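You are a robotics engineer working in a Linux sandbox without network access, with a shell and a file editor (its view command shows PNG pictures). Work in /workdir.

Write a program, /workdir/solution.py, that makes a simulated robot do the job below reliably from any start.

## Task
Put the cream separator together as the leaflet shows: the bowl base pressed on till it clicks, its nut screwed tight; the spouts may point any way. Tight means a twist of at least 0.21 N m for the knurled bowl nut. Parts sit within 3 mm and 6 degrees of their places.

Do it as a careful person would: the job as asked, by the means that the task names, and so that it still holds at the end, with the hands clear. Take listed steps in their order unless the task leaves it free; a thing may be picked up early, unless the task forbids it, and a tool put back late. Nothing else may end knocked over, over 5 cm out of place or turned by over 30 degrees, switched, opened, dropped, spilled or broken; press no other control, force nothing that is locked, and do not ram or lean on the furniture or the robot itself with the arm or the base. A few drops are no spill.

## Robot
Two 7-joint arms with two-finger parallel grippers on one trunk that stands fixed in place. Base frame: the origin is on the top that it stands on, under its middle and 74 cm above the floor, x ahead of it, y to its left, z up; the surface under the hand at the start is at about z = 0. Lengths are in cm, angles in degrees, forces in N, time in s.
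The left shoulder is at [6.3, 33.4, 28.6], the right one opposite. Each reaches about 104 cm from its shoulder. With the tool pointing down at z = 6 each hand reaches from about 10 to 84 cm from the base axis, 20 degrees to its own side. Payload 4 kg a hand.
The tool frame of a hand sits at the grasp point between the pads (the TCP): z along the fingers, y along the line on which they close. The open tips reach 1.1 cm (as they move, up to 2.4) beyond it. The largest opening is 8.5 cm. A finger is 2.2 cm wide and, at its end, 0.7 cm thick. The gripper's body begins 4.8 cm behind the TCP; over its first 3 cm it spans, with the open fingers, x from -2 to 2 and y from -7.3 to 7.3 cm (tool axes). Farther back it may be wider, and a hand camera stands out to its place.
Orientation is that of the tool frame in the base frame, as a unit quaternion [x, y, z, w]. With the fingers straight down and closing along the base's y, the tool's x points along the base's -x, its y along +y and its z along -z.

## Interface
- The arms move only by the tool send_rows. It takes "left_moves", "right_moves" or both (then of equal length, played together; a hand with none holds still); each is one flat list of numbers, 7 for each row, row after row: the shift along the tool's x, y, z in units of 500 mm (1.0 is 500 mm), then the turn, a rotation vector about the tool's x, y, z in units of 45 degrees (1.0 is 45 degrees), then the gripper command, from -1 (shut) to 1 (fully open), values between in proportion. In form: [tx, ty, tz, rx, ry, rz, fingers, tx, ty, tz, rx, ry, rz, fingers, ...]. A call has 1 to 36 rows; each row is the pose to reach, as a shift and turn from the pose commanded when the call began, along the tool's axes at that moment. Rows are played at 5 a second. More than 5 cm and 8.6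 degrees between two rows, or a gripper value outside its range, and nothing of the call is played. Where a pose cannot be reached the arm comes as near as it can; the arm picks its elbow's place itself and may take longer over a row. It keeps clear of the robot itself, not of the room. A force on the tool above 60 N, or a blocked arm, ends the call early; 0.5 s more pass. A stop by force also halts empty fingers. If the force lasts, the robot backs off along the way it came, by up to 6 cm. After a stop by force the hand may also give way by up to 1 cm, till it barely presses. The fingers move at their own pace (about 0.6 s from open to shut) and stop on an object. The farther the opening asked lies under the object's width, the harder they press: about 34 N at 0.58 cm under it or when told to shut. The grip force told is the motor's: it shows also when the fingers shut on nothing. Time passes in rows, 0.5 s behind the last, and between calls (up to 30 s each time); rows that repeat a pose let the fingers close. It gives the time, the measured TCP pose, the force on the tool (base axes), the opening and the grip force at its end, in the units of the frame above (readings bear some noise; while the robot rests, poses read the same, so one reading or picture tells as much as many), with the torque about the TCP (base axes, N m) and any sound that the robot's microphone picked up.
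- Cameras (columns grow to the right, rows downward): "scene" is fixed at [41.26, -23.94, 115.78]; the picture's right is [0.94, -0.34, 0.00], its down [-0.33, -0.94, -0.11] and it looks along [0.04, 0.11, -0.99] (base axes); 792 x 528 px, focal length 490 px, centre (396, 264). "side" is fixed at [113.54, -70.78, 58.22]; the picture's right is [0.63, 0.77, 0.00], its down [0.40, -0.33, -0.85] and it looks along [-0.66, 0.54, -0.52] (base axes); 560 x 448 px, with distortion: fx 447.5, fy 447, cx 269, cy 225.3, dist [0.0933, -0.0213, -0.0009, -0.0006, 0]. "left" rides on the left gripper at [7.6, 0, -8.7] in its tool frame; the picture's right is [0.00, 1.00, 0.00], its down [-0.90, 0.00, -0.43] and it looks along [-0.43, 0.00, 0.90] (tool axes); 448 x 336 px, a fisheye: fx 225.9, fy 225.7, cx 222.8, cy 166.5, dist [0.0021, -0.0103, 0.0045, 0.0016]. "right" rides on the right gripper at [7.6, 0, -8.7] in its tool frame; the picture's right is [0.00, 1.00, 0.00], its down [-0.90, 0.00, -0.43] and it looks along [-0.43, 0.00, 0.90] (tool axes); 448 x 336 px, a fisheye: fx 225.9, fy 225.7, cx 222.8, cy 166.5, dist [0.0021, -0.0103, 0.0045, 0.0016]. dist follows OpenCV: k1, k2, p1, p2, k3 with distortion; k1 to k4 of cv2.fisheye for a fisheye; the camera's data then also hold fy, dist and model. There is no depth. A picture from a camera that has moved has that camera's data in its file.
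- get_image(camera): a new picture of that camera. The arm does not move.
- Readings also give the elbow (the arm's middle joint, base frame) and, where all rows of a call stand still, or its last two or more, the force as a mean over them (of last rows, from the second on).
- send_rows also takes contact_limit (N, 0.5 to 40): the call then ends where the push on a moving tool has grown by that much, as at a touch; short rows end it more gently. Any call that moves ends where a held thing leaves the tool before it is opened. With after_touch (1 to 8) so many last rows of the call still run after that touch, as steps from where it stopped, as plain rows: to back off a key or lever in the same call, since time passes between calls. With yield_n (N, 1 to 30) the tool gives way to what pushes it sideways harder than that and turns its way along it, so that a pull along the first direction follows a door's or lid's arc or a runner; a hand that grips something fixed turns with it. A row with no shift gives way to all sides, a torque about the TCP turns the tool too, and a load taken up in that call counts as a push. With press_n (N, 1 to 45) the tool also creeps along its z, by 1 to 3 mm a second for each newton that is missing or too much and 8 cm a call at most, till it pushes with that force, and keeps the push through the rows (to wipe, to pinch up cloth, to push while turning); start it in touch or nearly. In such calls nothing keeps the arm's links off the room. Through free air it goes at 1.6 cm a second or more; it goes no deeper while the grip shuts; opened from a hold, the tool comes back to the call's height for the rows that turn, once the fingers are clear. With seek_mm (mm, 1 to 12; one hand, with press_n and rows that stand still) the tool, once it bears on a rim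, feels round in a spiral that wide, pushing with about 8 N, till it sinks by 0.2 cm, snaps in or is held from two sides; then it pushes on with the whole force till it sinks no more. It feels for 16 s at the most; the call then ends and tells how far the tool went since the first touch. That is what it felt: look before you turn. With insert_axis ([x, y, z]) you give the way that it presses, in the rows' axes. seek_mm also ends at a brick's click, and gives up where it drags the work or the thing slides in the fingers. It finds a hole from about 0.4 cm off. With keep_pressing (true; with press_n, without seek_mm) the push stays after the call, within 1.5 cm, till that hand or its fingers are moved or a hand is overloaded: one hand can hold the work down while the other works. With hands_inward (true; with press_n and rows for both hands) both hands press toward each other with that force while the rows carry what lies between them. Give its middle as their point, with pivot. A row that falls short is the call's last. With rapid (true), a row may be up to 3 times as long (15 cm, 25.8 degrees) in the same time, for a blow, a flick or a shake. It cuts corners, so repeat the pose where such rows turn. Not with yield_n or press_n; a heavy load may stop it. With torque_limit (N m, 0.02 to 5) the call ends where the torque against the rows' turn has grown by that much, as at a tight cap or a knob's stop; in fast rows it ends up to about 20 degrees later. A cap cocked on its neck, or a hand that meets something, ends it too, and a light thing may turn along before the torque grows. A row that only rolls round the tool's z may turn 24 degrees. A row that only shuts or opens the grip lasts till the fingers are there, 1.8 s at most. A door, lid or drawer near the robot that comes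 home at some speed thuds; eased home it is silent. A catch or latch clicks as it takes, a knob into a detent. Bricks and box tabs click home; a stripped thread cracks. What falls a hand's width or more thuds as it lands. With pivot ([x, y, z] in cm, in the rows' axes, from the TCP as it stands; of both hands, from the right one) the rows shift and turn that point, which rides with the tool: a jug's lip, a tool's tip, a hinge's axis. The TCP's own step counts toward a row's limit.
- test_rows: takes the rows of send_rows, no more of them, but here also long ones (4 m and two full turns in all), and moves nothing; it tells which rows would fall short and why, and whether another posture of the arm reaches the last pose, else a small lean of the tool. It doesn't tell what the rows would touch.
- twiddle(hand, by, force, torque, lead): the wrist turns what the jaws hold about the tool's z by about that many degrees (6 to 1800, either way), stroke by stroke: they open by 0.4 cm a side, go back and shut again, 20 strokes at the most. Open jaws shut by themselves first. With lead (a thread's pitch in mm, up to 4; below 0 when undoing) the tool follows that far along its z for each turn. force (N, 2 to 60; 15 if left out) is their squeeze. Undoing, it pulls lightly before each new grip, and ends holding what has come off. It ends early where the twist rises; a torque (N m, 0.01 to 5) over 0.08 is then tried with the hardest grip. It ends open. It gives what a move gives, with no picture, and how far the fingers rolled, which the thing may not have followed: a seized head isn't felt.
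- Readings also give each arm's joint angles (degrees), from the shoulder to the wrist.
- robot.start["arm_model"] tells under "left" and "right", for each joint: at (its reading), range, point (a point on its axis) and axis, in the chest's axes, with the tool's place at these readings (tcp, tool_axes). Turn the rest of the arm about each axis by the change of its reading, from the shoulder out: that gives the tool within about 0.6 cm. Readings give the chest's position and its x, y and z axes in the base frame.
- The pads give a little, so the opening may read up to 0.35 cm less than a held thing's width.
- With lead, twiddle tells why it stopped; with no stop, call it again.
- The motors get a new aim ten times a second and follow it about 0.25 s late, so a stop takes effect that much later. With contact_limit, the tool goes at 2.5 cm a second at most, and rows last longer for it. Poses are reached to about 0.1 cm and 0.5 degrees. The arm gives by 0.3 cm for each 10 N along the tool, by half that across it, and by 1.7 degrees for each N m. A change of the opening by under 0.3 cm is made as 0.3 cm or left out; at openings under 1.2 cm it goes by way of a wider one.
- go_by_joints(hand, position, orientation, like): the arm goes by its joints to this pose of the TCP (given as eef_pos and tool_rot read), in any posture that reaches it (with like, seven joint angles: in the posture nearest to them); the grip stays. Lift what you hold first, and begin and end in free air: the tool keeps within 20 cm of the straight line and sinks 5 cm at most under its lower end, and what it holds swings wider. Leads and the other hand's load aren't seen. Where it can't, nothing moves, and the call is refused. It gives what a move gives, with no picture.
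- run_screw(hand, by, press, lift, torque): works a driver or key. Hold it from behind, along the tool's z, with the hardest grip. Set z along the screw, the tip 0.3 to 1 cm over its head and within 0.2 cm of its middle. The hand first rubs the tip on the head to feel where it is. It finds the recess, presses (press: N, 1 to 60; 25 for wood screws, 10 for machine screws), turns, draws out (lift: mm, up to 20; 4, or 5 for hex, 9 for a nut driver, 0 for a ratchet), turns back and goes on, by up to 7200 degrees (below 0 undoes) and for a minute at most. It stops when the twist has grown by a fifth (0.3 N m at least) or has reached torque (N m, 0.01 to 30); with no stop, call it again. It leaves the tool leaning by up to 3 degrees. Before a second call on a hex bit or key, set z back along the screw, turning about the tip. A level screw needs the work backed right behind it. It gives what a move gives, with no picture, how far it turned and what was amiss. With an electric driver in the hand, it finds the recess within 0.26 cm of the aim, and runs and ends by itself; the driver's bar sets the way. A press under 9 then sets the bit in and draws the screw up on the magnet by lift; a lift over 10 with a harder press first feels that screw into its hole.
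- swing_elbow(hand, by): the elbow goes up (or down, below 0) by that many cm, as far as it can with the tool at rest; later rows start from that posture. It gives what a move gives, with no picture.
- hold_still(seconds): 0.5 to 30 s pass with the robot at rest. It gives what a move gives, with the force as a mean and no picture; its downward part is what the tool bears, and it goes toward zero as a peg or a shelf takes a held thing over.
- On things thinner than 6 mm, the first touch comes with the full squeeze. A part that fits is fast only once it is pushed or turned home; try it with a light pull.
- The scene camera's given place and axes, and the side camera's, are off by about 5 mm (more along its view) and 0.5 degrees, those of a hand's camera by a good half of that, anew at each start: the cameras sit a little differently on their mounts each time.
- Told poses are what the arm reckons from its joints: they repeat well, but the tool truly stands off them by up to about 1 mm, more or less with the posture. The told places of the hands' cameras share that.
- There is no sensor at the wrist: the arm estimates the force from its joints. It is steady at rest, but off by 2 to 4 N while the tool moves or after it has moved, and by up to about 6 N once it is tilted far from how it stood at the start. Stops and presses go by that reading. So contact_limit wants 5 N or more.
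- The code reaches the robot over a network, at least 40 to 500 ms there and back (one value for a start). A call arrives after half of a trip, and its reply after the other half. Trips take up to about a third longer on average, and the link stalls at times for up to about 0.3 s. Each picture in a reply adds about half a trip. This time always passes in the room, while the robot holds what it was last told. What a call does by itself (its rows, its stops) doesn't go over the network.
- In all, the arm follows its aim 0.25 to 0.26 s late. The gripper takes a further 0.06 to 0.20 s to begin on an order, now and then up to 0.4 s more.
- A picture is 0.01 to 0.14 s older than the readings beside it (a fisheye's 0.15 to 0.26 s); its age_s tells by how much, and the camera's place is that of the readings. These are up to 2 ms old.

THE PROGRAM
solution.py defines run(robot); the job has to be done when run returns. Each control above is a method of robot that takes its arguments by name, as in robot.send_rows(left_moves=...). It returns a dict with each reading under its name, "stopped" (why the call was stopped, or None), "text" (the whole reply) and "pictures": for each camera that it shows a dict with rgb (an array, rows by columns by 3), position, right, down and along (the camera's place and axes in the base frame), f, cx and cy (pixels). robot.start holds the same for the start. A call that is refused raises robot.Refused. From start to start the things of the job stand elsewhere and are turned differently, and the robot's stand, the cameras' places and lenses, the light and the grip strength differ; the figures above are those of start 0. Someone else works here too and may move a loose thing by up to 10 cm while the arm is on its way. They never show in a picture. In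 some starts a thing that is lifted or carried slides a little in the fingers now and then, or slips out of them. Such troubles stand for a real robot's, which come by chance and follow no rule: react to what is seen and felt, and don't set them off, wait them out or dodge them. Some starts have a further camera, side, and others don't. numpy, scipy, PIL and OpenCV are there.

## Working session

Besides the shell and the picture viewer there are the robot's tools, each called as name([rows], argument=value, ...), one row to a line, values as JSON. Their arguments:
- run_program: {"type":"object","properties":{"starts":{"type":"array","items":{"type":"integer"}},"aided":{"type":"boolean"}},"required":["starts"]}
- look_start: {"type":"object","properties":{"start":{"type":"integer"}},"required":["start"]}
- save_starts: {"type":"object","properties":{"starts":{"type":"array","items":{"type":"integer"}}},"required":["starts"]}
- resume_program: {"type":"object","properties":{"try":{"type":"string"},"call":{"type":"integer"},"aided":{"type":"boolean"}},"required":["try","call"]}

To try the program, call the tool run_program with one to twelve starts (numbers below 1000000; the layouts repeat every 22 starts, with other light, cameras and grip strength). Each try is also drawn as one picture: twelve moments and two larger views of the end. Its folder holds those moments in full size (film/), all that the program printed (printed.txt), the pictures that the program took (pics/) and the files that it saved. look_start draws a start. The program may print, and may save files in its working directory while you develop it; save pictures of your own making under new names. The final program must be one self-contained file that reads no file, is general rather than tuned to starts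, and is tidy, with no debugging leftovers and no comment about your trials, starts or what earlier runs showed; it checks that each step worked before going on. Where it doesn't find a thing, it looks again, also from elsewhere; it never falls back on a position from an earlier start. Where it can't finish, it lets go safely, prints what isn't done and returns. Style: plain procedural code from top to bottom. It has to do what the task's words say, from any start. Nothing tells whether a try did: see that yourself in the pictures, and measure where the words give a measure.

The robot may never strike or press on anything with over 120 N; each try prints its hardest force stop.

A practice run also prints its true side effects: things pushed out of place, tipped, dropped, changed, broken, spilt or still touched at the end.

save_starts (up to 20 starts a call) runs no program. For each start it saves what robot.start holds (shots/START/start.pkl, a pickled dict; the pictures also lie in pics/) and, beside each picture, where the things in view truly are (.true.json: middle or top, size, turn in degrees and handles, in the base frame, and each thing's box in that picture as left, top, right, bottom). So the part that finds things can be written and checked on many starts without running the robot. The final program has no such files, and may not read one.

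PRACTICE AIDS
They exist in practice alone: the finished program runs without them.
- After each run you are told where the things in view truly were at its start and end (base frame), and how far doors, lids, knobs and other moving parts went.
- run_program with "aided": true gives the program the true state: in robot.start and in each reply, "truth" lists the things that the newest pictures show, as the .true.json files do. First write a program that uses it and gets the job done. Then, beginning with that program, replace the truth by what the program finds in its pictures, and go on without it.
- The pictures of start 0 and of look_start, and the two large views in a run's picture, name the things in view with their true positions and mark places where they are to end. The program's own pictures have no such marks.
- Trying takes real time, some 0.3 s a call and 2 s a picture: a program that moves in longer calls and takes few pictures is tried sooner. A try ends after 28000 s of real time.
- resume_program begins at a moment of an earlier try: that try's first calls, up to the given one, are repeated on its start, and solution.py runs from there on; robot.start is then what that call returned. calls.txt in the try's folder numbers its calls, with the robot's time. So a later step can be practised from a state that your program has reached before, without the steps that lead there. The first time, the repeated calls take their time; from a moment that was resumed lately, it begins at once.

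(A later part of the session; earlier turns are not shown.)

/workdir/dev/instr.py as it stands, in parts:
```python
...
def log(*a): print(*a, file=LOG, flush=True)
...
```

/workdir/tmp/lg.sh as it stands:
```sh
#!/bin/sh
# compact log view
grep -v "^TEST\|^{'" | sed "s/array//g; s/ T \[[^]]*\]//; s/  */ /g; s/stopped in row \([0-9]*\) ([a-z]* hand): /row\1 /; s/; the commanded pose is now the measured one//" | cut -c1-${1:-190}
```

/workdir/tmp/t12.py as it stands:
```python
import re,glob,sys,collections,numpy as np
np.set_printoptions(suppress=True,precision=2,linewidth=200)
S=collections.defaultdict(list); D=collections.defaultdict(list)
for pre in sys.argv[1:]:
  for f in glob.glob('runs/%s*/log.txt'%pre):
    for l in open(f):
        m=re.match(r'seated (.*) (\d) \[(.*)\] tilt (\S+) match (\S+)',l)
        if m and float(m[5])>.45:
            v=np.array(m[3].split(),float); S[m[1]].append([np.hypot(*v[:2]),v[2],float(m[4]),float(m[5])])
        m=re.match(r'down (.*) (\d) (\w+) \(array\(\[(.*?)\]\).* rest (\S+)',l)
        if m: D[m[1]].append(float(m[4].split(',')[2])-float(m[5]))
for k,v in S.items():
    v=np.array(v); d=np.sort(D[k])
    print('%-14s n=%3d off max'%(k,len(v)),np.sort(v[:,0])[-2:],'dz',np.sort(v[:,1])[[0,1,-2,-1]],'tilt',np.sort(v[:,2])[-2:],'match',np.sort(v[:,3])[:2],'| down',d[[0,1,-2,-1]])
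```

run_program(starts=[100,101,102,103,104,105,106,107,108,109], aided=true)

```text
start 100: the program ran to its end; ended at 929 s after 445 calls; force stops 0; side effects: none; picture: runs/020_start100/film.png
truly, at the start (base frame, cm): bowl distributor middle [43.9, -35.5, 3.0], turned 126.0 degrees; bowl disc middle [75.7, -27.2, 3.5], turned 135.0 degrees; bowl disc middle [70.4, -21.9, 3.5], turned 135.0 degrees; bowl disc middle [65.1, -16.6, 3.5], turned 135.0 degrees; bowl disc middle [59.8, -11.3, 3.5], turned 135.0 degrees; bowl disc middle [70.3, -32.5, 3.5], turned 135.0 degrees; bowl disc middle [65.0, -27.2, 3.5], turned 135.0 degrees; bowl disc middle [59.7, -21.9, 3.5], turned 135.0 degrees; necked disc middle [53.9, -39.2, 1.7], turned 126.0 degrees; bowl hood middle [67.0, -43.7, 3.9], turned 121.0 degrees; skim milk spout middle [42.1, 7.9, 3.7], turned -53.0 degrees; cream spout middle [22.7, 25.5, 2.4], turned -44.0 degrees; float chamber middle [17.0, -7.7, 1.7], turned 122.0 degrees; milk float middle [51.1, -5.8, 1.2], turned 117.0 degrees; milk tank middle [10.2, 13.5, 3.6], turned 139.0 degrees; tap plug middle [54.4, -16.6, 5.1], turned 135.0 degrees
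truly, at the end (base frame, cm): bowl distributor middle [39.6, -9.9, 10.7], turned 165.0 degrees; bowl disc middle [39.6, -9.8, 11.8], turned 171.0 degrees; bowl disc middle [39.6, -9.9, 10.8], turned 170.0 degrees; bowl disc middle [39.6, -9.9, 9.8], turned 172.0 degrees; bowl disc middle [39.6, -9.9, 8.8], turned 174.0 degrees; bowl disc middle [39.6, -9.8, 11.3], turned 170.0 degrees; bowl disc middle [39.6, -9.9, 10.3], turned 169.0 degrees; bowl disc middle [39.6, -9.9, 9.3], turned 166.0 degrees; necked disc middle [39.6, -9.8, 13.0], turned 167.0 degrees; bowl hood middle [39.5, -9.9, 11.6], turned 166.0 degrees; skim milk spout middle [40.1, -12.9, 9.3], turned -80.0 degrees; cream spout middle [40.1, -12.9, 14.8], turned -81.0 degrees; float chamber middle [39.7, -9.9, 18.3], turned 144.0 degrees; milk float middle [39.6, -9.8, 18.7], turned 77.0 degrees; milk tank middle [39.6, -9.9, 23.0], turned 165.0 degrees; tap plug middle [39.6, -9.9, 24.1], turned 151.0 degrees
The separator is put together.

start 101: the program ran to its end; ended at 927 s after 435 calls; force stops 0; side effects: none; picture: runs/020_start101/film.png
truly, at the start (base frame, cm): bowl distributor middle [38.0, -53.7, 3.0], turned 77.0 degrees; bowl disc middle [54.3, -67.8, 3.5], turned 90.0 degrees; bowl disc middle [54.3, -60.3, 3.5], turned 90.0 degrees; bowl disc middle [54.3, -52.8, 3.5], turned 90.0 degrees; bowl disc middle [54.3, -45.3, 3.5], turned 90.0 degrees; bowl disc middle [46.7, -67.8, 3.5], turned 90.0 degrees; bowl disc middle [46.7, -60.3, 3.5], turned 90.0 degrees; bowl disc middle [46.7, -52.8, 3.5], turned 90.0 degrees; necked disc middle [30.9, -63.0, 1.7], turned 53.0 degrees; bowl hood middle [36.7, -76.5, 3.9], turned 113.0 degrees; skim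 milk spout middle [54.5, -20.5, 3.7], turned -103.0 degrees; cream spout middle [50.6, 6.3, 2.4], turned -87.0 degrees; float chamber middle [24.4, -17.2, 1.7], turned 99.0 degrees; milk float middle [50.8, -36.7, 1.2], turned 87.0 degrees; milk tank middle [27.1, 3.7, 3.6], turned 86.0 degrees; tap plug middle [46.7, -45.3, 5.1], turned 90.0 degrees
truly, at the end (base frame, cm): bowl distributor middle [41.0, -30.0, 10.7], turned 115.0 degrees; bowl disc middle [41.0, -30.0, 11.8], turned 134.0 degrees; bowl disc middle [41.0, -30.0, 10.8], turned 157.0 degrees; bowl disc middle [41.0, -30.0, 9.8], turned 143.0 degrees; bowl disc middle [41.0, -30.0, 8.8], turned 52.0 degrees; bowl disc middle [41.0, -30.0, 11.3], turned 140.0 degrees; bowl disc middle [41.0, -30.0, 10.3], turned 50.0 degrees; bowl disc middle [41.0, -30.0, 9.3], turned 51.0 degrees; necked disc middle [41.0, -30.0, 13.0], turned 111.0 degrees; bowl hood middle [41.0, -30.0, 11.6], turned 174.0 degrees; skim milk spout middle [39.2, -32.6, 9.3], turned -125.0 degrees; cream spout middle [39.1, -32.6, 14.8], turned -126.0 degrees; float chamber middle [41.0, -30.1, 18.3], turned 49.0 degrees; milk float middle [41.0, -30.0, 18.7], turned 98.0 degrees; milk tank middle [41.0, -30.0, 23.0], turned 29.0 degrees; tap plug middle [41.0, -30.1, 24.1], turned 112.0 degrees
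The separator is put together.

start 102: the program ran to its end; ended at 1007 s after 450 calls; force stops 0; side effects: none; picture: runs/020_start102/film.png
truly, at the start (base frame, cm): bowl distributor middle [36.1, -53.0, 3.0], turned 75.0 degrees; bowl disc middle [54.3, -67.8, 3.5], turned 90.0 degrees; bowl disc middle [54.3, -60.3, 3.5], turned 90.0 degrees; bowl disc middle [54.3, -52.8, 3.5], turned 90.0 degrees; bowl disc middle [54.3, -45.3, 3.5], turned 90.0 degrees; bowl disc middle [46.7, -67.8, 3.5], turned 90.0 degrees; bowl disc middle [46.7, -60.3, 3.5], turned 90.0 degrees; bowl disc middle [46.7, -52.8, 3.5], turned 90.0 degrees; necked disc middle [29.9, -62.6, 1.7], turned 64.0 degrees; bowl hood middle [31.6, -72.6, 3.9], turned 113.0 degrees; skim milk spout middle [52.4, -18.7, 3.7], turned -97.0 degrees; cream spout middle [46.1, 7.2, 2.4], turned -82.0 degrees; float chamber middle [36.5, -14.2, 1.7], turned 85.0 degrees; milk float middle [52.8, -33.6, 1.2], turned 72.0 degrees; milk tank middle [25.4, 5.7, 3.6], turned 118.0 degrees; tap plug middle [46.7, -45.3, 5.1], turned 90.0 degrees
truly, at the end (base frame, cm): bowl distributor middle [41.0, -30.0, 10.7], turned 114.0 degrees; bowl disc middle [41.0, -30.0, 11.8], turned 136.0 degrees; bowl disc middle [41.0, -30.0, 10.8], turned 144.0 degrees; bowl disc middle [41.0, -30.0, 9.8], turned 143.0 degrees; bowl disc middle [41.0, -30.0, 8.8], turned 143.0 degrees; bowl disc middle [41.0, -30.0, 11.3], turned 142.0 degrees; bowl disc middle [41.0, -30.0, 10.3], turned 142.0 degrees; bowl disc middle [41.0, -30.0, 9.3], turned 143.0 degrees; necked disc middle [41.0, -30.0, 13.0], turned 119.0 degrees; bowl hood middle [41.0, -30.1, 11.6], turned 176.0 degrees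; skim milk spout middle [39.4, -32.6, 9.3], turned -122.0 degrees; cream spout middle [39.1, -32.3, 14.8], turned -129.0 degrees; float chamber middle [41.1, -29.9, 18.3], turned 44.0 degrees; milk float middle [41.1, -30.0, 18.7], turned 78.0 degrees; milk tank middle [41.0, -30.0, 23.0], turned 56.0 degrees; tap plug middle [41.0, -30.0, 24.1], turned 112.0 degrees
The separator is put together.

start 103: the program ran to its end; ended at 1053 s after 480 calls; force stops 0; side effects: none; picture: runs/020_start103/film.png
truly, at the start (base frame, cm): bowl distributor middle [34.8, 5.6, 3.0], turned 107.0 degrees; bowl disc middle [54.3, -7.8, 3.5], turned 90.0 degrees; bowl disc middle [54.3, -0.3, 3.5], turned 90.0 degrees; bowl disc middle [54.3, 7.2, 3.5], turned 90.0 degrees; bowl disc middle [54.3, 14.7, 3.5], turned 90.0 degrees; bowl disc middle [46.7, -7.8, 3.5], turned 90.0 degrees; bowl disc middle [46.7, -0.3, 3.5], turned 90.0 degrees; bowl disc middle [46.7, 7.2, 3.5], turned 90.0 degrees; necked disc middle [33.4, -3.4, 1.7], turned 75.0 degrees; bowl hood middle [32.1, -13.2, 3.9], turned 86.0 degrees; skim milk spout middle [52.1, 41.8, 3.7], turned -93.0 degrees; cream spout middle [54.1, 63.4, 2.4], turned -74.0 degrees; float chamber middle [30.1, 40.2, 1.7], turned 59.0 degrees; milk float middle [55.3, 23.1, 1.2], turned 92.0 degrees; milk tank middle [34.1, 69.4, 3.6], turned 102.0 degrees; tap plug middle [46.7, 14.7, 5.1], turned 90.0 degrees
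truly, at the end (base frame, cm): bowl distributor middle [41.0, 30.0, 10.7], turned 145.0 degrees; bowl disc middle [41.0, 30.0, 11.8], turned 37.0 degrees; bowl disc middle [41.0, 30.0, 10.8], turned 128.0 degrees; bowl disc middle [41.0, 30.1, 9.8], turned 132.0 degrees; bowl disc middle [41.0, 30.1, 8.8], turned 130.0 degrees; bowl disc middle [41.0, 30.0, 11.3], turned 129.0 degrees; bowl disc middle [41.0, 30.0, 10.3], turned 126.0 degrees; bowl disc middle [41.0, 30.1, 9.3], turned 128.0 degrees; necked disc middle [41.0, 30.0, 13.0], turned 123.0 degrees; bowl hood middle [41.0, 30.0, 11.6], turned 141.0 degrees; skim milk spout middle [39.3, 27.4, 9.3], turned -124.0 degrees; cream spout middle [39.2, 27.5, 14.8], turned -126.0 degrees; float chamber middle [41.1, 30.1, 18.3], turned 51.0 degrees; milk float middle [41.1, 30.0, 18.7], turned 98.0 degrees; milk tank middle [41.0, 30.0, 23.0], turned 44.0 degrees; tap plug middle [41.0, 30.0, 24.1], turned 109.0 degrees
The separator is put together.

start 104: the program ran to its end; ended at 1050 s after 477 calls; force stops 0; side effects: none; picture: runs/020_start104/film.png
truly, at the start (base frame, cm): bowl distributor middle [36.3, -50.2, 3.0], turned 97.0 degrees; bowl disc middle [54.3, -67.7, 3.5], turned 90.0 degrees; bowl disc middle [54.3, -60.2, 3.5], turned 90.0 degrees; bowl disc middle [54.3, -52.7, 3.5], turned 90.0 degrees; bowl disc middle [54.3, -45.2, 3.5], turned 90.0 degrees; bowl disc middle [46.7, -67.7, 3.5], turned 90.0 degrees; bowl disc middle [46.7, -60.2, 3.5], turned 90.0 degrees; bowl disc middle [46.7, -52.7, 3.5], turned 90.0 degrees; necked disc middle [31.5, -64.2, 1.7], turned 78.0 degrees; bowl hood middle [37.1, -73.9, 3.9], turned 101.0 degrees; skim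 milk spout middle [52.4, -17.3, 3.7], turned -94.0 degrees; cream spout middle [44.5, 8.9, 2.4], turned -75.0 degrees; float chamber middle [23.8, -18.1, 1.7], turned 92.0 degrees; milk float middle [55.5, -35.4, 1.2], turned 95.0 degrees; milk tank middle [26.1, 5.5, 3.6], turned 97.0 degrees; tap plug middle [46.7, -45.2, 5.1], turned 90.0 degrees
truly, at the end (base frame, cm): bowl distributor middle [41.0, -30.0, 10.7], turned 132.0 degrees; bowl disc middle [41.0, -30.1, 11.8], turned 130.0 degrees; bowl disc middle [41.0, -30.1, 10.8], turned 141.0 degrees; bowl disc middle [41.0, -30.1, 9.8], turned 139.0 degrees; bowl disc middle [40.9, -30.1, 8.8], turned 144.0 degrees; bowl disc middle [41.0, -30.1, 11.3], turned 141.0 degrees; bowl disc middle [41.0, -30.1, 10.3], turned 52.0 degrees; bowl disc middle [40.9, -30.1, 9.3], turned 138.0 degrees; necked disc middle [41.0, -30.1, 13.0], turned 149.0 degrees; bowl hood middle [41.0, -30.1, 11.6], turned 159.0 degrees; skim milk spout middle [39.1, -32.4, 9.3], turned -130.0 degrees; cream spout middle [39.1, -32.3, 14.8], turned -130.0 degrees; float chamber middle [41.1, -30.0, 18.3], turned 28.0 degrees; milk float middle [41.0, -30.0, 18.7], turned 104.0 degrees; milk tank middle [41.0, -30.1, 23.0], turned 29.0 degrees; tap plug middle [41.0, -30.1, 24.1], turned 111.0 degrees
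The separator is put together.

start 105: the program ran to its end; ended at 994 s after 437 calls; force stops 0; side effects: none; picture: runs/020_start105/film.png
truly, at the start (base frame, cm): bowl distributor middle [30.8, -55.8, 3.0], turned 96.0 degrees; bowl disc middle [54.3, -67.7, 3.5], turned 90.0 degrees; bowl disc middle [54.3, -60.2, 3.5], turned 90.0 degrees; bowl disc middle [54.3, -52.7, 3.5], turned 90.0 degrees; bowl disc middle [54.3, -45.2, 3.5], turned 90.0 degrees; bowl disc middle [46.7, -67.7, 3.5], turned 90.0 degrees; bowl disc middle [46.7, -60.2, 3.5], turned 90.0 degrees; bowl disc middle [46.7, -52.7, 3.5], turned 90.0 degrees; necked disc middle [30.0, -64.8, 1.7], turned 80.0 degrees; bowl hood middle [31.6, -74.8, 3.9], turned 67.0 degrees; skim milk spout middle [53.0, -17.7, 3.7], turned -95.0 degrees; cream spout middle [49.1, 8.5, 2.4], turned -73.0 degrees; float chamber middle [24.5, -17.8, 1.7], turned 119.0 degrees; milk float middle [50.3, -37.5, 1.2], turned 91.0 degrees; milk tank middle [25.0, 6.3, 3.6], turned 59.0 degrees; tap plug middle [46.7, -45.2, 5.1], turned 90.0 degrees
truly, at the end (base frame, cm): bowl distributor middle [41.0, -30.0, 10.7], turned 145.0 degrees; bowl disc middle [41.0, -30.0, 11.8], turned 135.0 degrees; bowl disc middle [41.0, -30.0, 10.8], turned 142.0 degrees; bowl disc middle [41.0, -30.0, 9.8], turned 145.0 degrees; bowl disc middle [41.0, -30.0, 8.8], turned 141.0 degrees; bowl disc middle [41.0, -30.0, 11.3], turned 140.0 degrees; bowl disc middle [41.0, -30.0, 10.3], turned 142.0 degrees; bowl disc middle [41.0, -30.0, 9.3], turned 143.0 degrees; necked disc middle [41.0, -30.0, 13.0], turned 140.0 degrees; bowl hood middle [40.9, -30.1, 11.6], turned 131.0 degrees;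 skim milk spout middle [39.1, -32.3, 9.3], turned -130.0 degrees; cream spout middle [39.3, -32.6, 14.8], turned -125.0 degrees; float chamber middle [40.9, -30.1, 18.3], turned 56.0 degrees; milk float middle [40.9, -30.0, 18.7], turned 162.0 degrees; milk tank middle [41.0, -30.0, 23.0], turned 0.0 degrees; tap plug middle [40.9, -30.0, 24.1], turned 112.0 degrees
The separator is put together.

start 106: the program ran to its end; ended at 978 s after 435 calls; force stops 0; side effects: none; picture: runs/020_start106/film.png
truly, at the start (base frame, cm): bowl distributor middle [28.5, -54.7, 3.0], turned 86.0 degrees; bowl disc middle [54.3, -67.8, 3.5], turned 90.0 degrees; bowl disc middle [54.3, -60.3, 3.5], turned 90.0 degrees; bowl disc middle [54.3, -52.8, 3.5], turned 90.0 degrees; bowl disc middle [54.3, -45.3, 3.5], turned 90.0 degrees; bowl disc middle [46.7, -67.8, 3.5], turned 90.0 degrees; bowl disc middle [46.7, -60.3, 3.5], turned 90.0 degrees; bowl disc middle [46.7, -52.8, 3.5], turned 90.0 degrees; necked disc middle [38.3, -64.1, 1.7], turned 86.0 degrees; bowl hood middle [32.3, -76.0, 3.9], turned 72.0 degrees; skim milk spout middle [54.9, -17.8, 3.7], turned -100.0 degrees; cream spout middle [50.2, 7.2, 2.4], turned -98.0 degrees; float chamber middle [25.4, -17.0, 1.7], turned 68.0 degrees; milk float middle [52.2, -35.9, 1.2], turned 108.0 degrees; milk tank middle [30.9, 6.3, 3.6], turned 97.0 degrees; tap plug middle [46.7, -45.3, 5.1], turned 90.0 degrees
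truly, at the end (base frame, cm): bowl distributor middle [41.1, -30.0, 10.7], turned 135.0 degrees; bowl disc middle [41.1, -30.0, 11.8], turned 132.0 degrees; bowl disc middle [41.1, -30.0, 10.8], turned 156.0 degrees; bowl disc middle [41.1, -30.0, 9.8], turned 144.0 degrees; bowl disc middle [41.1, -30.0, 8.8], turned 144.0 degrees; bowl disc middle [41.1, -30.0, 11.3], turned 140.0 degrees; bowl disc middle [41.1, -30.0, 10.3], turned 138.0 degrees; bowl disc middle [41.1, -30.0, 9.3], turned 144.0 degrees; necked disc middle [41.1, -29.9, 13.0], turned 135.0 degrees; bowl hood middle [41.0, -30.1, 11.6], turned 136.0 degrees; skim milk spout middle [39.2, -32.5, 9.3], turned -125.0 degrees; cream spout middle [38.8, -32.1, 14.8], turned -136.0 degrees; float chamber middle [41.0, -29.9, 18.3], turned 34.0 degrees; milk float middle [41.0, -30.0, 18.7], turned 116.0 degrees; milk tank middle [41.0, -30.0, 23.0], turned 45.0 degrees; tap plug middle [41.0, -30.0, 24.1], turned 112.0 degrees
The separator is put together.

start 107: the program ran to its end; ended at 940 s after 459 calls; force stops 0; side effects: none; picture: runs/020_start107/film.png
truly, at the start (base frame, cm): bowl distributor middle [51.2, -33.9, 3.0], turned 126.0 degrees; bowl disc middle [79.2, -30.7, 3.5], turned 135.0 degrees; bowl disc middle [73.9, -25.4, 3.5], turned 135.0 degrees; bowl disc middle [68.6, -20.1, 3.5], turned 135.0 degrees; bowl disc middle [63.3, -14.8, 3.5], turned 135.0 degrees; bowl disc middle [73.9, -36.1, 3.5], turned 135.0 degrees; bowl disc middle [68.6, -30.8, 3.5], turned 135.0 degrees; bowl disc middle [63.3, -25.5, 3.5], turned 135.0 degrees; necked disc middle [55.0, -42.7, 1.7], turned 129.0 degrees; bowl hood middle [69.2, -46.9, 3.9],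 turned 136.0 degrees; skim milk spout middle [44.3, 2.8, 3.7], turned -58.0 degrees; cream spout middle [27.7, 19.7, 2.4], turned -43.0 degrees; float chamber middle [25.9, -3.8, 1.7], turned 107.0 degrees; milk float middle [54.2, -8.5, 1.2], turned 141.0 degrees; milk tank middle [13.4, 9.4, 3.6], turned 141.0 degrees; tap plug middle [57.9, -20.2, 5.1], turned 135.0 degrees
truly, at the end (base frame, cm): bowl distributor middle [43.2, -13.4, 10.7], turned 170.0 degrees; bowl disc middle [43.2, -13.4, 11.8], turned 165.0 degrees; bowl disc middle [43.2, -13.4, 10.8], turned 161.0 degrees; bowl disc middle [43.2, -13.4, 9.8], turned 163.0 degrees; bowl disc middle [43.2, -13.4, 8.8], turned 169.0 degrees; bowl disc middle [43.2, -13.4, 11.3], turned 162.0 degrees; bowl disc middle [43.2, -13.4, 10.3], turned 166.0 degrees; bowl disc middle [43.2, -13.4, 9.3], turned 169.0 degrees; necked disc middle [43.2, -13.3, 13.0], turned 172.0 degrees; bowl hood middle [43.1, -13.4, 11.6], turned 177.0 degrees; skim milk spout middle [43.9, -16.4, 9.3], turned -77.0 degrees; cream spout middle [42.7, -16.6, 14.8], turned -99.0 degrees; float chamber middle [43.1, -13.4, 18.3], turned 94.0 degrees; milk float middle [43.0, -13.5, 18.7], turned 142.0 degrees; milk tank middle [43.1, -13.4, 23.0], turned 162.0 degrees; tap plug middle [43.1, -13.4, 24.1], turned 149.0 degrees
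The separator is put together.

start 108: the program ran to its end; ended at 1005 s after 437 calls; force stops 0; side effects: none; picture: runs/020_start108/film.png
truly, at the start (base frame, cm): bowl distributor middle [35.8, -52.7, 3.0], turned 109.0 degrees; bowl disc middle [54.3, -67.7, 3.5], turned 90.0 degrees; bowl disc middle [54.3, -60.2, 3.5], turned 90.0 degrees; bowl disc middle [54.3, -52.7, 3.5], turned 90.0 degrees; bowl disc middle [54.3, -45.2, 3.5], turned 90.0 degrees; bowl disc middle [46.7, -67.7, 3.5], turned 90.0 degrees; bowl disc middle [46.7, -60.2, 3.5], turned 90.0 degrees; bowl disc middle [46.7, -52.7, 3.5], turned 90.0 degrees; necked disc middle [26.5, -54.5, 1.7], turned 100.0 degrees; bowl hood middle [30.3, -73.4, 3.9], turned 81.0 degrees; skim milk spout middle [54.3, -18.8, 3.7], turned -97.0 degrees; cream spout middle [51.1, 7.4, 2.4], turned -52.0 degrees; float chamber middle [28.1, -15.7, 1.7], turned 107.0 degrees; milk float middle [51.6, -33.8, 1.2], turned 91.0 degrees; milk tank middle [28.7, 6.3, 3.6], turned 90.0 degrees; tap plug middle [46.7, -45.2, 5.1], turned 90.0 degrees
truly, at the end (base frame, cm): bowl distributor middle [41.0, -30.0, 10.7], turned 148.0 degrees; bowl disc middle [41.0, -30.1, 11.8], turned 134.0 degrees; bowl disc middle [41.0, -30.1, 10.8], turned 141.0 degrees; bowl disc middle [41.0, -30.1, 9.8], turned 142.0 degrees; bowl disc middle [41.0, -30.1, 8.8], turned 142.0 degrees; bowl disc middle [41.0, -30.1, 11.3], turned 140.0 degrees; bowl disc middle [41.0, -30.1, 10.3], turned 141.0 degrees; bowl disc middle [41.0, -30.1, 9.3], turned 142.0 degrees; necked disc middle [41.0, -30.1, 13.0], turned 152.0 degrees; bowl hood middle [41.0, -30.1, 11.6], turned 145.0 degrees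; skim milk spout middle [38.9, -32.2, 9.3], turned -134.0 degrees; cream spout middle [39.5, -32.6, 14.8], turned -122.0 degrees; float chamber middle [41.1, -29.9, 18.3], turned 58.0 degrees; milk float middle [41.1, -30.0, 18.7], turned 97.0 degrees; milk tank middle [41.1, -30.0, 23.0], turned 29.0 degrees; tap plug middle [41.0, -30.0, 24.1], turned 110.0 degrees
The separator is put together.

start 109: the program ran to its end; ended at 920 s after 443 calls; force stops 0; side effects: none; picture: runs/020_start109/film.png
truly, at the start (base frame, cm): bowl distributor middle [35.2, 17.1, 3.0], turned 60.0 degrees; bowl disc middle [54.3, -7.8, 3.5], turned 90.0 degrees; bowl disc middle [54.3, -0.3, 3.5], turned 90.0 degrees; bowl disc middle [54.3, 7.2, 3.5], turned 90.0 degrees; bowl disc middle [54.3, 14.7, 3.5], turned 90.0 degrees; bowl disc middle [46.7, -7.8, 3.5], turned 90.0 degrees; bowl disc middle [46.7, -0.3, 3.5], turned 90.0 degrees; bowl disc middle [46.7, 7.2, 3.5], turned 90.0 degrees; necked disc middle [34.0, -2.7, 1.7], turned 98.0 degrees; bowl hood middle [31.4, -12.9, 3.9], turned 92.0 degrees; skim milk spout middle [53.2, 41.2, 3.7], turned -99.0 degrees; cream spout middle [53.4, 65.5, 2.4], turned -75.0 degrees; float chamber middle [34.4, 45.8, 1.7], turned 113.0 degrees; milk float middle [51.7, 25.1, 1.2], turned 66.0 degrees; milk tank middle [28.3, 65.5, 3.6], turned 67.0 degrees; tap plug middle [46.7, 14.7, 5.1], turned 90.0 degrees
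truly, at the end (base frame, cm): bowl distributor middle [41.0, 30.0, 10.7], turned 84.0 degrees; bowl disc middle [40.9, 30.0, 11.8], turned 129.0 degrees; bowl disc middle [40.9, 30.0, 10.8], turned 129.0 degrees; bowl disc middle [40.9, 30.0, 9.8], turned 132.0 degrees; bowl disc middle [41.0, 30.0, 8.8], turned 130.0 degrees; bowl disc middle [40.9, 30.0, 11.3], turned 129.0 degrees; bowl disc middle [40.9, 30.0, 10.3], turned 129.0 degrees; bowl disc middle [41.0, 30.0, 9.3], turned 123.0 degrees; necked disc middle [40.9, 30.0, 13.0], turned 141.0 degrees; bowl hood middle [40.9, 30.0, 11.6], turned 147.0 degrees; skim milk spout middle [39.1, 27.6, 9.3], turned -128.0 degrees; cream spout middle [39.1, 27.5, 14.8], turned -128.0 degrees; float chamber middle [41.1, 29.9, 18.3], turned 67.0 degrees; milk float middle [41.0, 29.9, 18.7], turned 70.0 degrees; milk tank middle [41.0, 29.9, 23.0], turned 17.0 degrees; tap plug middle [41.0, 30.0, 24.1], turned 108.0 degrees
The separator is put together.
```

```bash
cd /workdir; cat > tmp/sum.sh <<'E'
#!/bin/sh
for r in runs/$1_*; do echo "== $r: $(grep -c '' $r/log.txt) lines"; grep -h "== fit .* [1-9]$\|^tighten\|left the tool\|thud\|touched\|hardest\|SHORT\|hand over\|Traceback\|^END\|^down .* [12] \|^seated .* 3 \|snap\|click\|crack" $r/log.txt | tmp/lg.sh 400 | sed 's/ r \[.*J \[[^]]*\]//; s/ l \[.*J \[[^]]*\]//' | cut -c1-${2:-150} | head -${3:-22}; done
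E
chmod +x tmp/sum.sh; tmp/sum.sh 020; python3 tmp/t12.py 020
```

```text
== runs/020_start100: 563 lines
 #61 t=162.7 ['heard: snap']
 SHORT right [39.58 -9.89 15.89 35.29 -0.01 -0.11]
tighten the twist at the wrist rose to the torque asked for 2153.0 1.2199999999999989 1.1961111111111111 1.2600000000000016
seated tank 3 [ 0.03 -0.05 0.08] tilt 1.5 match 0.79
seated tank 3 [ 0.01 -0.1 0.08] tilt 1.3 match 0.73
seated tap plug 3 [ 0.02 -0.06 0.04] tilt 0.9 match 0.70
END tap plug 18 cpu 90 rss 338
== runs/020_start101: 555 lines
 #59 t=156.5 ['heard: snap']
 SHORT right [ 41.03 -30. 15.27 5.72 -0.11 -0.02]
tighten the twist at the wrist rose to the torque asked for 2190.0 1.2300000000000004 1.2166666666666668 1.1499999999999986
seated tank 3 [-0.01 -0.07 0.04] tilt 1.0 match 0.77
seated tap plug 3 [ 0.01 -0.03 -0.03] tilt 0.6 match 0.76
END tap plug 18 cpu 85 rss 341
== runs/020_start102: 572 lines
 #59 t=167.2 ['heard: snap']
 SHORT right [ 41.08 -29.96 15.89 5.8 -0.04 0.23]
tighten the twist at the wrist rose to the torque asked for 2150.0 1.1500000000000021 1.1500000000000021 1.2300000000000004
 #395 t=911.2 ['row8 the held thing left the tool']
== fit tank 1
seated tank 3 [-0.06 0.06 0.03] tilt 1.1 match 0.75
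seated tap plug 3 [-0.02 0.06 -0.05] tilt 0.2 match 0.77
END tap plug 18 cpu 91 rss 339
== runs/020_start103: 615 lines
 #60 t=163.0 ['heard: snap']
 SHORT left [40.99 29.99 16.31 -5.79 -0.25 0.05]
down disc 1 False (([40.92, 30.01, 16.89]), ([0., 0., 1.])) rest 11.799999999999999
down disc 1 True (([40.94, 30.64, 13.65]), ([-0.01, 0.01, 1. ])) rest 11.799999999999999
down disc 2 False (([40.96, 30.62, 13.72]), ([0., 0., 1.])) rest 11.799999999999999
down disc 2 True (([40.97, 30.73, 13.63]), ([-0.01, 0.02, 1. ])) rest 11.799999999999999
== fit disc 1
tighten the twist at the wrist rose to the torque asked for 2183.0 1.2199999999999989 1.212777777777778 1.2199999999999989
seated tank 3 [-0.08 -0.01 0.06] tilt 1.3 match 0.79
seated tap plug 3 [-0.03 -0.02 -0.02] tilt 0.1 match 0.78
END tap plug 18 cpu 102 rss 340
== runs/020_start104: 607 lines
 SHORT right [ 44.83 -57.88 39. -32. 0. 0. ]
 #62 t=185.5 ['heard: snap']
 SHORT right [ 41.47 -29.99 15.91 5.51 -14.17 -0.05]
down distributor 1 False (([ 41.12, -30.05, 13.86]), ([-0. , -0.01, 1. ])) rest 7.7
down distributor 1 True (([ 41.07, -30.02, 7.71]), ([0.01, 0. , 1. ])) rest 7.7
 #252 t=509.9 ['row9 the held thing left the tool']
== fit necked disc 1
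 #268 t=531.7 ['row4 the held thing left the tool']
== fit necked disc 2
tighten the twist at the wrist rose to the torque asked for 2183.0 1.2299999999999969 1.212777777777778 1.1799999999999997
seated tank 3 [-0.03 -0.09 0.04] tilt 1.5 match 0.75
seated tap plug 3 [-0.04 -0.03 0.02] tilt 1.0 match 0.73
END tap plug 18 cpu 95 rss 339
== runs/020_start105: 557 lines
 #60 t=169.0 ['heard: snap']
 SHORT right [ 40.94 -30.05 16.53 5.57 0. 0. ]
tighten the twist at the wrist rose to the torque asked for 2169.0 1.2100000000000009 1.205 1.2399999999999984
seated tank 3 [-0.03 -0.03 0.05] tilt 0.6 match 0.78
seated tap plug 3 [ 0.01 -0.02 -0.01] tilt 0.6 match 0.78
END tap plug 18 cpu 86 rss 340
== runs/020_start106: 555 lines
 #59 t=168.2 ['heard: snap']
 SHORT right [ 41.15 -29.99 15.84 5.53 0.09 0.13]
tighten the twist at the wrist rose to the torque asked for 2151.0 1.2199999999999989 1.195 1.1400000000000006
seated tank 3 [-0.03 0.03 0.07] tilt 1.2 match 0.77
seated tap plug 3 [0.01 0.02 0.02] tilt 0.2 match 0.79
END tap plug 18 cpu 89 rss 338
== runs/020_start107: 582 lines
 #58 t=152.6 ['heard: snap']
 SHORT right [ 43.02 -13.4 17.65 28.58 -0.1 0.12]
 #73 t=172.6 ['heard: thud', 'row8 the held thing left the tool']
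== fit distributor 1
tighten the twist at the wrist rose to the torque asked for 2179.0 1.259999999999998 1.2105555555555556 1.129999999999999
seated tank 3 [-0.08 0.05 0.11] tilt 1.4 match 0.76
seated tank 3 [-0.08 -0.06 0.05] tilt 1.4 match 0.74
seated tap plug 3 [-0.02 -0.01 -0.03] tilt 0.5 match 0.77
END tap plug 18 cpu 94 rss 340
== runs/020_start108: 557 lines
 #59 t=172.1 ['heard: snap']
 SHORT right [ 41.03 -30.03 15.38 5.67 -0.02 0.11]
tighten the twist at the wrist rose to the torque asked for 2206.0 1.2199999999999989 1.2199999999999989 1.2199999999999989
seated tank 3 [-0.02 0.02 0.05] tilt 1.5 match 0.78
seated tap plug 3 [-0. 0.03 -0.02] tilt 0.1 match 0.78
END tap plug 18 cpu 90 rss 340
== runs/020_start109: 562 lines
 #61 t=157.9 ['heard: snap']
 SHORT left [40.81 30.04 15.76 -5.75 0.11 0.02]
tighten the twist at the wrist rose to the torque asked for 2183.0 1.240000000000002 1.212777777777778 1.240000000000002
seated tank 3 [ 0.08 -0.18 0.04] tilt 1.8 match 0.76
seated tank 3 [-0.08 -0.03 0.01] tilt 1.8 match 0.74
seated tap plug 3 [-0.01 -0.01 -0.05] tilt 0.4 match 0.75
END tap plug 18 cpu 100 rss 341
base           n= 10 off max [0.07 0.1 ] dz [-0.01  0.02  0.15  0.15] tilt [1.3 1.6] match [0.79 0.82] | down [-0.05 -0.03  0.01  0.25]
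distributor    n= 10 off max [0.06 0.09] dz [-0.04 -0.03  0.07  0.07] tilt [0.6 0.7] match [0.6 0.6] | down [-0.01  0.    6.15  6.16]
disc           n= 70 off max [0.11 0.12] dz [-0.17 -0.12  0.15  0.16] tilt [0.9 0.9] match [0.73 0.74] | down [-0.1  -0.1   5.09  5.12]
necked disc    n= 10 off max [0.07 0.08] dz [-0.14 -0.11  0.06  0.08] tilt [0.6 0.9] match [0.65 0.67] | down [-0.11 -0.04  0.02  0.07]
hood           n= 10 off max [0.15 0.17] dz [-0.11 -0.09 -0.02  0.  ] tilt [1.2 1.4] match [0.79 0.8 ] | down [-0.05  0.    0.03  0.03]
nut            n= 10 off max [0.06 0.07] dz [-0.16 -0.15  0.14  0.17] tilt [1.2 1.2] match [0.68 0.72] | down [-0.05  0.01  0.04  0.06]
skim spout     n= 10 off max [0.14 0.14] dz [0.06 0.06 0.11 0.12] tilt [0.2 0.3] match [0.83 0.86] | down [-0.06 -0.02  0.05  0.24]
cream spout    n= 10 off max [0.15 0.19] dz [-0.05 -0.01  0.06  0.06] tilt [0.5 0.8] match [0.76 0.82] | down [-0.05 -0.02  0.01  0.24]
float chamber  n= 10 off max [0.12 0.14] dz [-0.05 -0.04  0.04  0.05] tilt [0.9 0.9] match [0.81 0.82] | down [-0.04 -0.04 -0.01  0.  ]
float          n= 10 off max [0.09 0.09] dz [-0.14 -0.13 -0.08 -0.06] tilt [1. 1.] match [0.76 0.77] | down [-0.07 -0.04 -0.01  0.  ]
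tank           n= 23 off max [0.17 0.2 ] dz [-0.47 -0.28  0.11  0.34] tilt [2.2 2.5] match [0.64 0.72] | down [-0.02 -0.01  0.02  0.03]
tap plug       n= 20 off max [0.06 0.06] dz [-0.16 -0.14  0.02  0.04] tilt [0.9 1. ] match [0.69 0.7 ] | down [-0.04 -0.03  0.01  0.1 ]
```

```bash
cd /workdir; n=$(grep -n "^down disc 1 False" runs/020_start103/log.txt | cut -d: -f1); sed -n "$((n-32)),$((n+52))p" runs/020_start103/log.txt | tmp/lg.sh 200 | sed 's/ J \[[^]]*\]//'
```

```text
 #210 t=420.2 l [40.87 29.95 15.36 -5.5 0.01 -0.23] F [0.9, -1.0, -0.5] gap 6.8 0.1 
 #211 t=422.0 l [40.87 30.03 20.15 -5.5 -0.1 -0.23] F [1.1, -1.7, -0.9] gap 6.8 0.1 
seated disc 1 [ 0. -0.02 0.01] tilt 0.5 match 0.81
== fit disc 0
plan disc left [-40.88 0. 0. ] 5.9
 #213 t=427.0 l [ 54.25 -8.14 11.39 -40.96 -0.29 0.13] F [-0.5, -1.8, 0.1] gap 6.8 0.1 
spot disc [54.28 -8.08 2.62] [(([54.21, -7.78, 2.62]), 0.76)]
plan disc left [-40.7 0. 0. ] 5.9
 #215 t=429.4 l [ 54.17 -7.8 7.72 -40.49 -0.19 0.18] F [0.9, -0.6, 0.3] gap 6.8 0.2 
spot disc [54.21 -7.78 2.62] [(([54.22, -7.76, 2.62]), 0.76)]
 #217 t=430.7 l [ 54.15 -7.77 7.78 -40.49 -0.19 0.18] F [0.8, -0.6, 0.4] gap 6.8 0.2 
 #218 t=432.9 l [ 54.17 -7.72 4.99 -40.49 -0.19 0.18] F [0.9, -1.4, -0.6] gap 6.8 0.1 
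 #219 t=435.2 l [ 54.18 -7.73 3.75 -40.49 -0.19 0.18] F [1.5, -1.0, -1.7] gap 6.8 0.0 
 #220 t=437.4 l [ 54.18 -7.74 3.8 -40.86 -0.19 0.17] F [1.3, 1.2, -1.2] gap 5.53 29.0 
 true in tool bowl disc [ 0.13 -0.03 0.2 ] tilt 1 [54.3, -7.8, 3.6]
gripped disc [54.22 -7.76 2.62] [54.2 -7.79 2.62] [0. 0. 1.] 0.87 gap 5.53
 #222 t=439.9 l [ 54.2 -7.73 6.22 -40.86 -0.04 0.11] F [1.5, -1.9, -1.9] gap 4.52 26.5 
 #223 t=444.2 l [40.9 30.02 20.09 -5.62 -0.35 0.1 ] F [-0.1, -1.2, -1.3] gap 4.52 26.7 
 true in tool bowl disc [0.07 0.62 1.99] tilt 23 [40.9, 29.4, 18.1]
steady disc [ 0. -0.01 0.05] match 0.30
hold disc (([0.05, 0.03, 1.18]), ([-0., -0., -1.])) shift [0. 0.08 1.4 ] turn 11.7 match 0.48
 #225 t=446.3 l [40.86 30.02 18.61 -5.62 -0.35 0.1 ] F [2.3, -1.3, -2.7] gap 4.52 26.8 
 #226 t=447.8 l [40.87 30.03 18.1 -5.62 -0.35 0.1 ] F [1.4, -1.9, 0.5] gap 4.52 26.7 ['row4 touch']
 #227 t=449.4 l [40.86 30.03 18.1 -5.62 -0.35 0.1 ] F [0.4, -1.3, -1.1] gap 4.52 26.1 ['row4 touch']
down disc 0 False (([40.9 , 30. , 16.92]), ([0., 0., 1.])) rest 11.799999999999999
 true in tool bowl disc [0.21 0.62 2. ] tilt 23 [41.0, 29.4, 16.1]
steady disc [ 0. -0.08 -0.21] match 0.24
hold disc (([0.05, 0.03, 1.18]), ([-0., -0., -1.])) shift [-0. 0.14 1.45] turn 13.7 match 0.49
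 #229 t=450.9 l [40.82 30.04 18.61 -5.62 -0.35 0.1 ] F [2.5, -0.3, -1.4] gap 4.52 26.6 
 #230 t=451.8 l [40.83 30.04 18.59 -5.62 -0.35 0.1 ] F [2.5, -0.3, -1.4] gap 4.52 25.8 
 #231 t=453.3 l [40.88 30.04 18.08 -5.62 -0.35 0.1 ] F [0.6, -0.5, 0.3] gap 4.52 25.9 ['row4 touch']
 #232 t=454.9 l [40.88 30.04 18.07 -5.62 -0.35 0.1 ] F [0.1, -0.2, -0.5] gap 4.52 26.4 ['row4 touch']
down disc 1 False (([40.92, 30.01, 16.89]), ([0., 0., 1.])) rest 11.799999999999999
 #233 t=462.4 l [40.89 30.68 14.83 -5.73 0.25 -0.45] F [1.8, -0.8, 0.9] gap 4.52 26.1 ['the left tool went since the first touch: [0.01, 0.64, -3.21]', 'row10 it sank and bears
 #234 t=463.8 l [40.89 30.68 14.83 -5.73 0.25 -0.45] F [0.9, 0.0, -0.6] gap 4.52 26.0 ['row3 touch']
down disc 1 True (([40.94, 30.64, 13.65]), ([-0.01, 0.01, 1. ])) rest 11.799999999999999
 true in tool bowl disc [0.17 0.65 1.94] tilt 22 [41.0, 30.0, 12.9]
steady disc [ 0. -0.08 0.09] match 0.31
hold disc (([0.05, 0.03, 1.18]), ([-0., -0., -1.])) shift [0. 0.03 1.09] turn 12.6 match 0.42
 #236 t=465.3 l [40.88 30.67 15.36 -5.73 0.25 -0.45] F [1.0, -1.0, -0.8] gap 4.52 26.4 
 #237 t=466.6 l [40.91 30.64 15.38 -5.73 -0.23 0.1 ] F [1.0, -0.4, -2.5] gap 4.52 25.8 ['row2 touch']
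 #238 t=467.5 l [40.91 30.64 15.38 -5.73 -0.35 0.1 ] F [1.2, -0.4, -2.5] gap 4.52 26.6 
 #239 t=469.1 l [40.92 30.65 14.9 -5.73 -0.35 0.1 ] F [0.3, -1.3, -0.1] gap 4.52 26.4 ['row4 touch']
 #240 t=470.7 l [40.92 30.65 14.9 -5.73 -0.35 0.1 ] F [0.0, -1.4, -0.4] gap 4.52 26.5 ['row4 touch']
down disc 2 False (([40.96, 30.62, 13.72]), ([0., 0., 1.])) rest 11.799999999999999
 #241 t=478.6 l [40.89 30.79 14.84 -6.76 0.75 -1.1 ] F [1.5, -0.3, -0.4] gap 4.52 26.9 ['the left tool went since the first touch: [-0.04, 0.13, -0.02]', 'row10 it sank and bea
 #242 t=479.9 l [40.91 30.79 14.81 -6.76 0.75 -1.1 ] F [1.3, -0.9, 0.2] gap 4.49 27.0 ['row3 touch']
down disc 2 True (([40.97, 30.73, 13.63]), ([-0.01, 0.02, 1. ])) rest 11.799999999999999
 #243 t=481.5 l [40.84 30.76 17.31 -6.76 0.75 -1.1 ] F [0.6, -0.7, -1.4] gap 4.49 26.5 
 #244 t=486.0 l [ 54.13 -7.69 7.71 -40.86 0.03 0.25] F [0.7, -2.4, -1.3] gap 4.49 26.6 
 #245 t=488.6 l [ 54.19 -7.75 6.02 -40.86 -0.12 0.32] F [0.0, -0.6, 0.1] gap 4.49 26.4 ['row9 touch']
 #246 t=490.4 l [ 54.17 -7.77 6.02 -40.86 -0.12 0.32] F [0.1, -1.1, -0.4] gap 4.49 26.4 ['row5 touch']
 #247 t=491.8 l [ 54.17 -7.77 6.01 -40.86 -0.12 0.32] F [0.2, -1.1, -1.3] gap 6.8 0.1 
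 #248 t=492.9 l [ 54.16 -7.7 9.1 -40.86 0.03 0.25] F [0.5, -0.3, 0.4] gap 6.8 0.0 
== fit disc 1
 #249 t=499.1 l [45.29 57.84 39.07 32.16 -0.11 0.03] F [-0.4, -1.5, -1.4] gap 6.8 0.1 
 #250 t=503.7 r [ 44.33 -12.94 20.18 28.38 -0.11 0.03] F [0.1, -0.7, -0.9] gap 8.52 0.1 
 #252 t=506.1 r [51.66 -1.04 20.05 28.38 -0.14 -0.08] F [0.6, -1.0, 0.2] gap 8.52 0.0 
 #254 t=508.2 r [ 58.29 -13.39 19.94 28.38 -0.11 0.03] F [1.4, -1.1, 0.5] gap 8.52 0.1 
likeliest disc [(([54.67, -7.61, 3.13]), ([-0.49, -0.46, 0.74]), 0.73), (([54.16, -7.74, 6.53]), ([-0., 0., 1.]), 0.0)]
plan disc left [43.37 20. 0. ] 2.1
 #256 t=516.5 r [ 45.44 -57.76 38.81 -31.8 -0.24 0.41] F [0.3, -1.1, -0.4] gap 8.52 0.1 
 #257 t=522.9 l [52.08 -9.98 12.41 43.12 20.2 0.07] F [0.6, 0.4, -0.8] gap 6.8 0.0 
fallen (([54.63, -7.56, 3.06]), ([-0.48, -0.48, 0.73])) 0.5891038105994686
plan disc left [44.99 20. 0. ] 2.4
 #259 t=525.1 l [53.12 -8.98 8.57 44.61 20.23 0.17] F [0.6, -1.1, -0.5] gap 6.8 0.1 
fallen (([54.67, -7.59, 3.1 ]), ([-0.49, -0.47, 0.73])) 0.5414079851061435
 #261 t=526.5 l [53.08 -9.02 8.62 44.84 19.97 -0.52] F [1.2, -1.3, -0.5] gap 6.8 0.1 
 #262 t=528.8 l [53.83 -8.3 5.62 44.84 19.97 -0.52] F [1.2, -0.3, -0.2] gap 6.8 0.0 
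 #263 t=531.2 l [54.16 -7.96 4.37 44.84 19.97 -0.52] F [2.1, -0.3, -0.2] gap 6.8 0.1 
 #264 t=532.7 l [54.18 -7.98 4.36 44.84 19.97 -0.52] F [0.1, -0.5, -0.8] gap 5.44 28.3 
 true in tool bowl disc [-0.22 -0.05 0.41] tilt 47 [54.1, -8.0, 3.9]
gripped disc [54.67 -7.59 3.1 ] [54.69 -7.68 3.15] [-0.5 -0.47 0.73] 0.56 gap 5.44
 #266 t=534.7 l [54.25 -8.01 6.87 44.84 19.97 -0.52] F [1.7, -0.6, -1.7] gap 5.44 29.0 
 #267 t=538.9 l [ 41.24 30.08 20.11 -5.51 -23.28 1.09] F [0.3, -1.8, -1.1] gap 5.44 29.1 
 true in tool bowl disc [-0.33 -0.07 0.37] tilt 4 [40.8, 30.2, 19.9]
steady disc [-0.07 0.1 0.05] match 0.63
hold disc (([0.13, 0.13, 1.34]), ([-0.4 , -0.02, -0.92])) shift [-0.15 -0.09 -0.01] turn 5.0 match 0.84
 #269 t=541.4 l [ 41.48 29.86 18.62 -5.72 -26.44 5.26] F [2.1, -0.3, -2.6] gap 5.44 29.2 
 #270 t=543.4 l [ 41.44 29.86 16.4 -5.75 -26.44 5.13] F [1.3, -0.8, -1.2] gap 5.44 28.6 
 #271 t=545.9 l [ 41.42 29.86 15.33 -5.75 -26.44 5.13] F [1.8, 0.1, -0.9] gap 5.44 28.6 
 #272 t=547.6 l [ 41.45 29.88 13.73 -5.75 -26.44 5.13] F [1.1, -0.2, -1.1] gap 5.44 28.9 
 #273 t=549.8 l [ 41.42 29.85 12.93 -5.75 -26.44 5.13] F [1.9, -1.8, -1.1] gap 5.44 28.8 
down disc 0 False (([40.83, 29.98, 11.75]), ([-0., 0., 1.])) rest 11.799999999999999
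 #274 t=551.3 l [ 41.42 29.85 12.94 -5.75 -26.44 5.13] F [1.9, -1.6, -1.0] gap 6.83 0.0 
```

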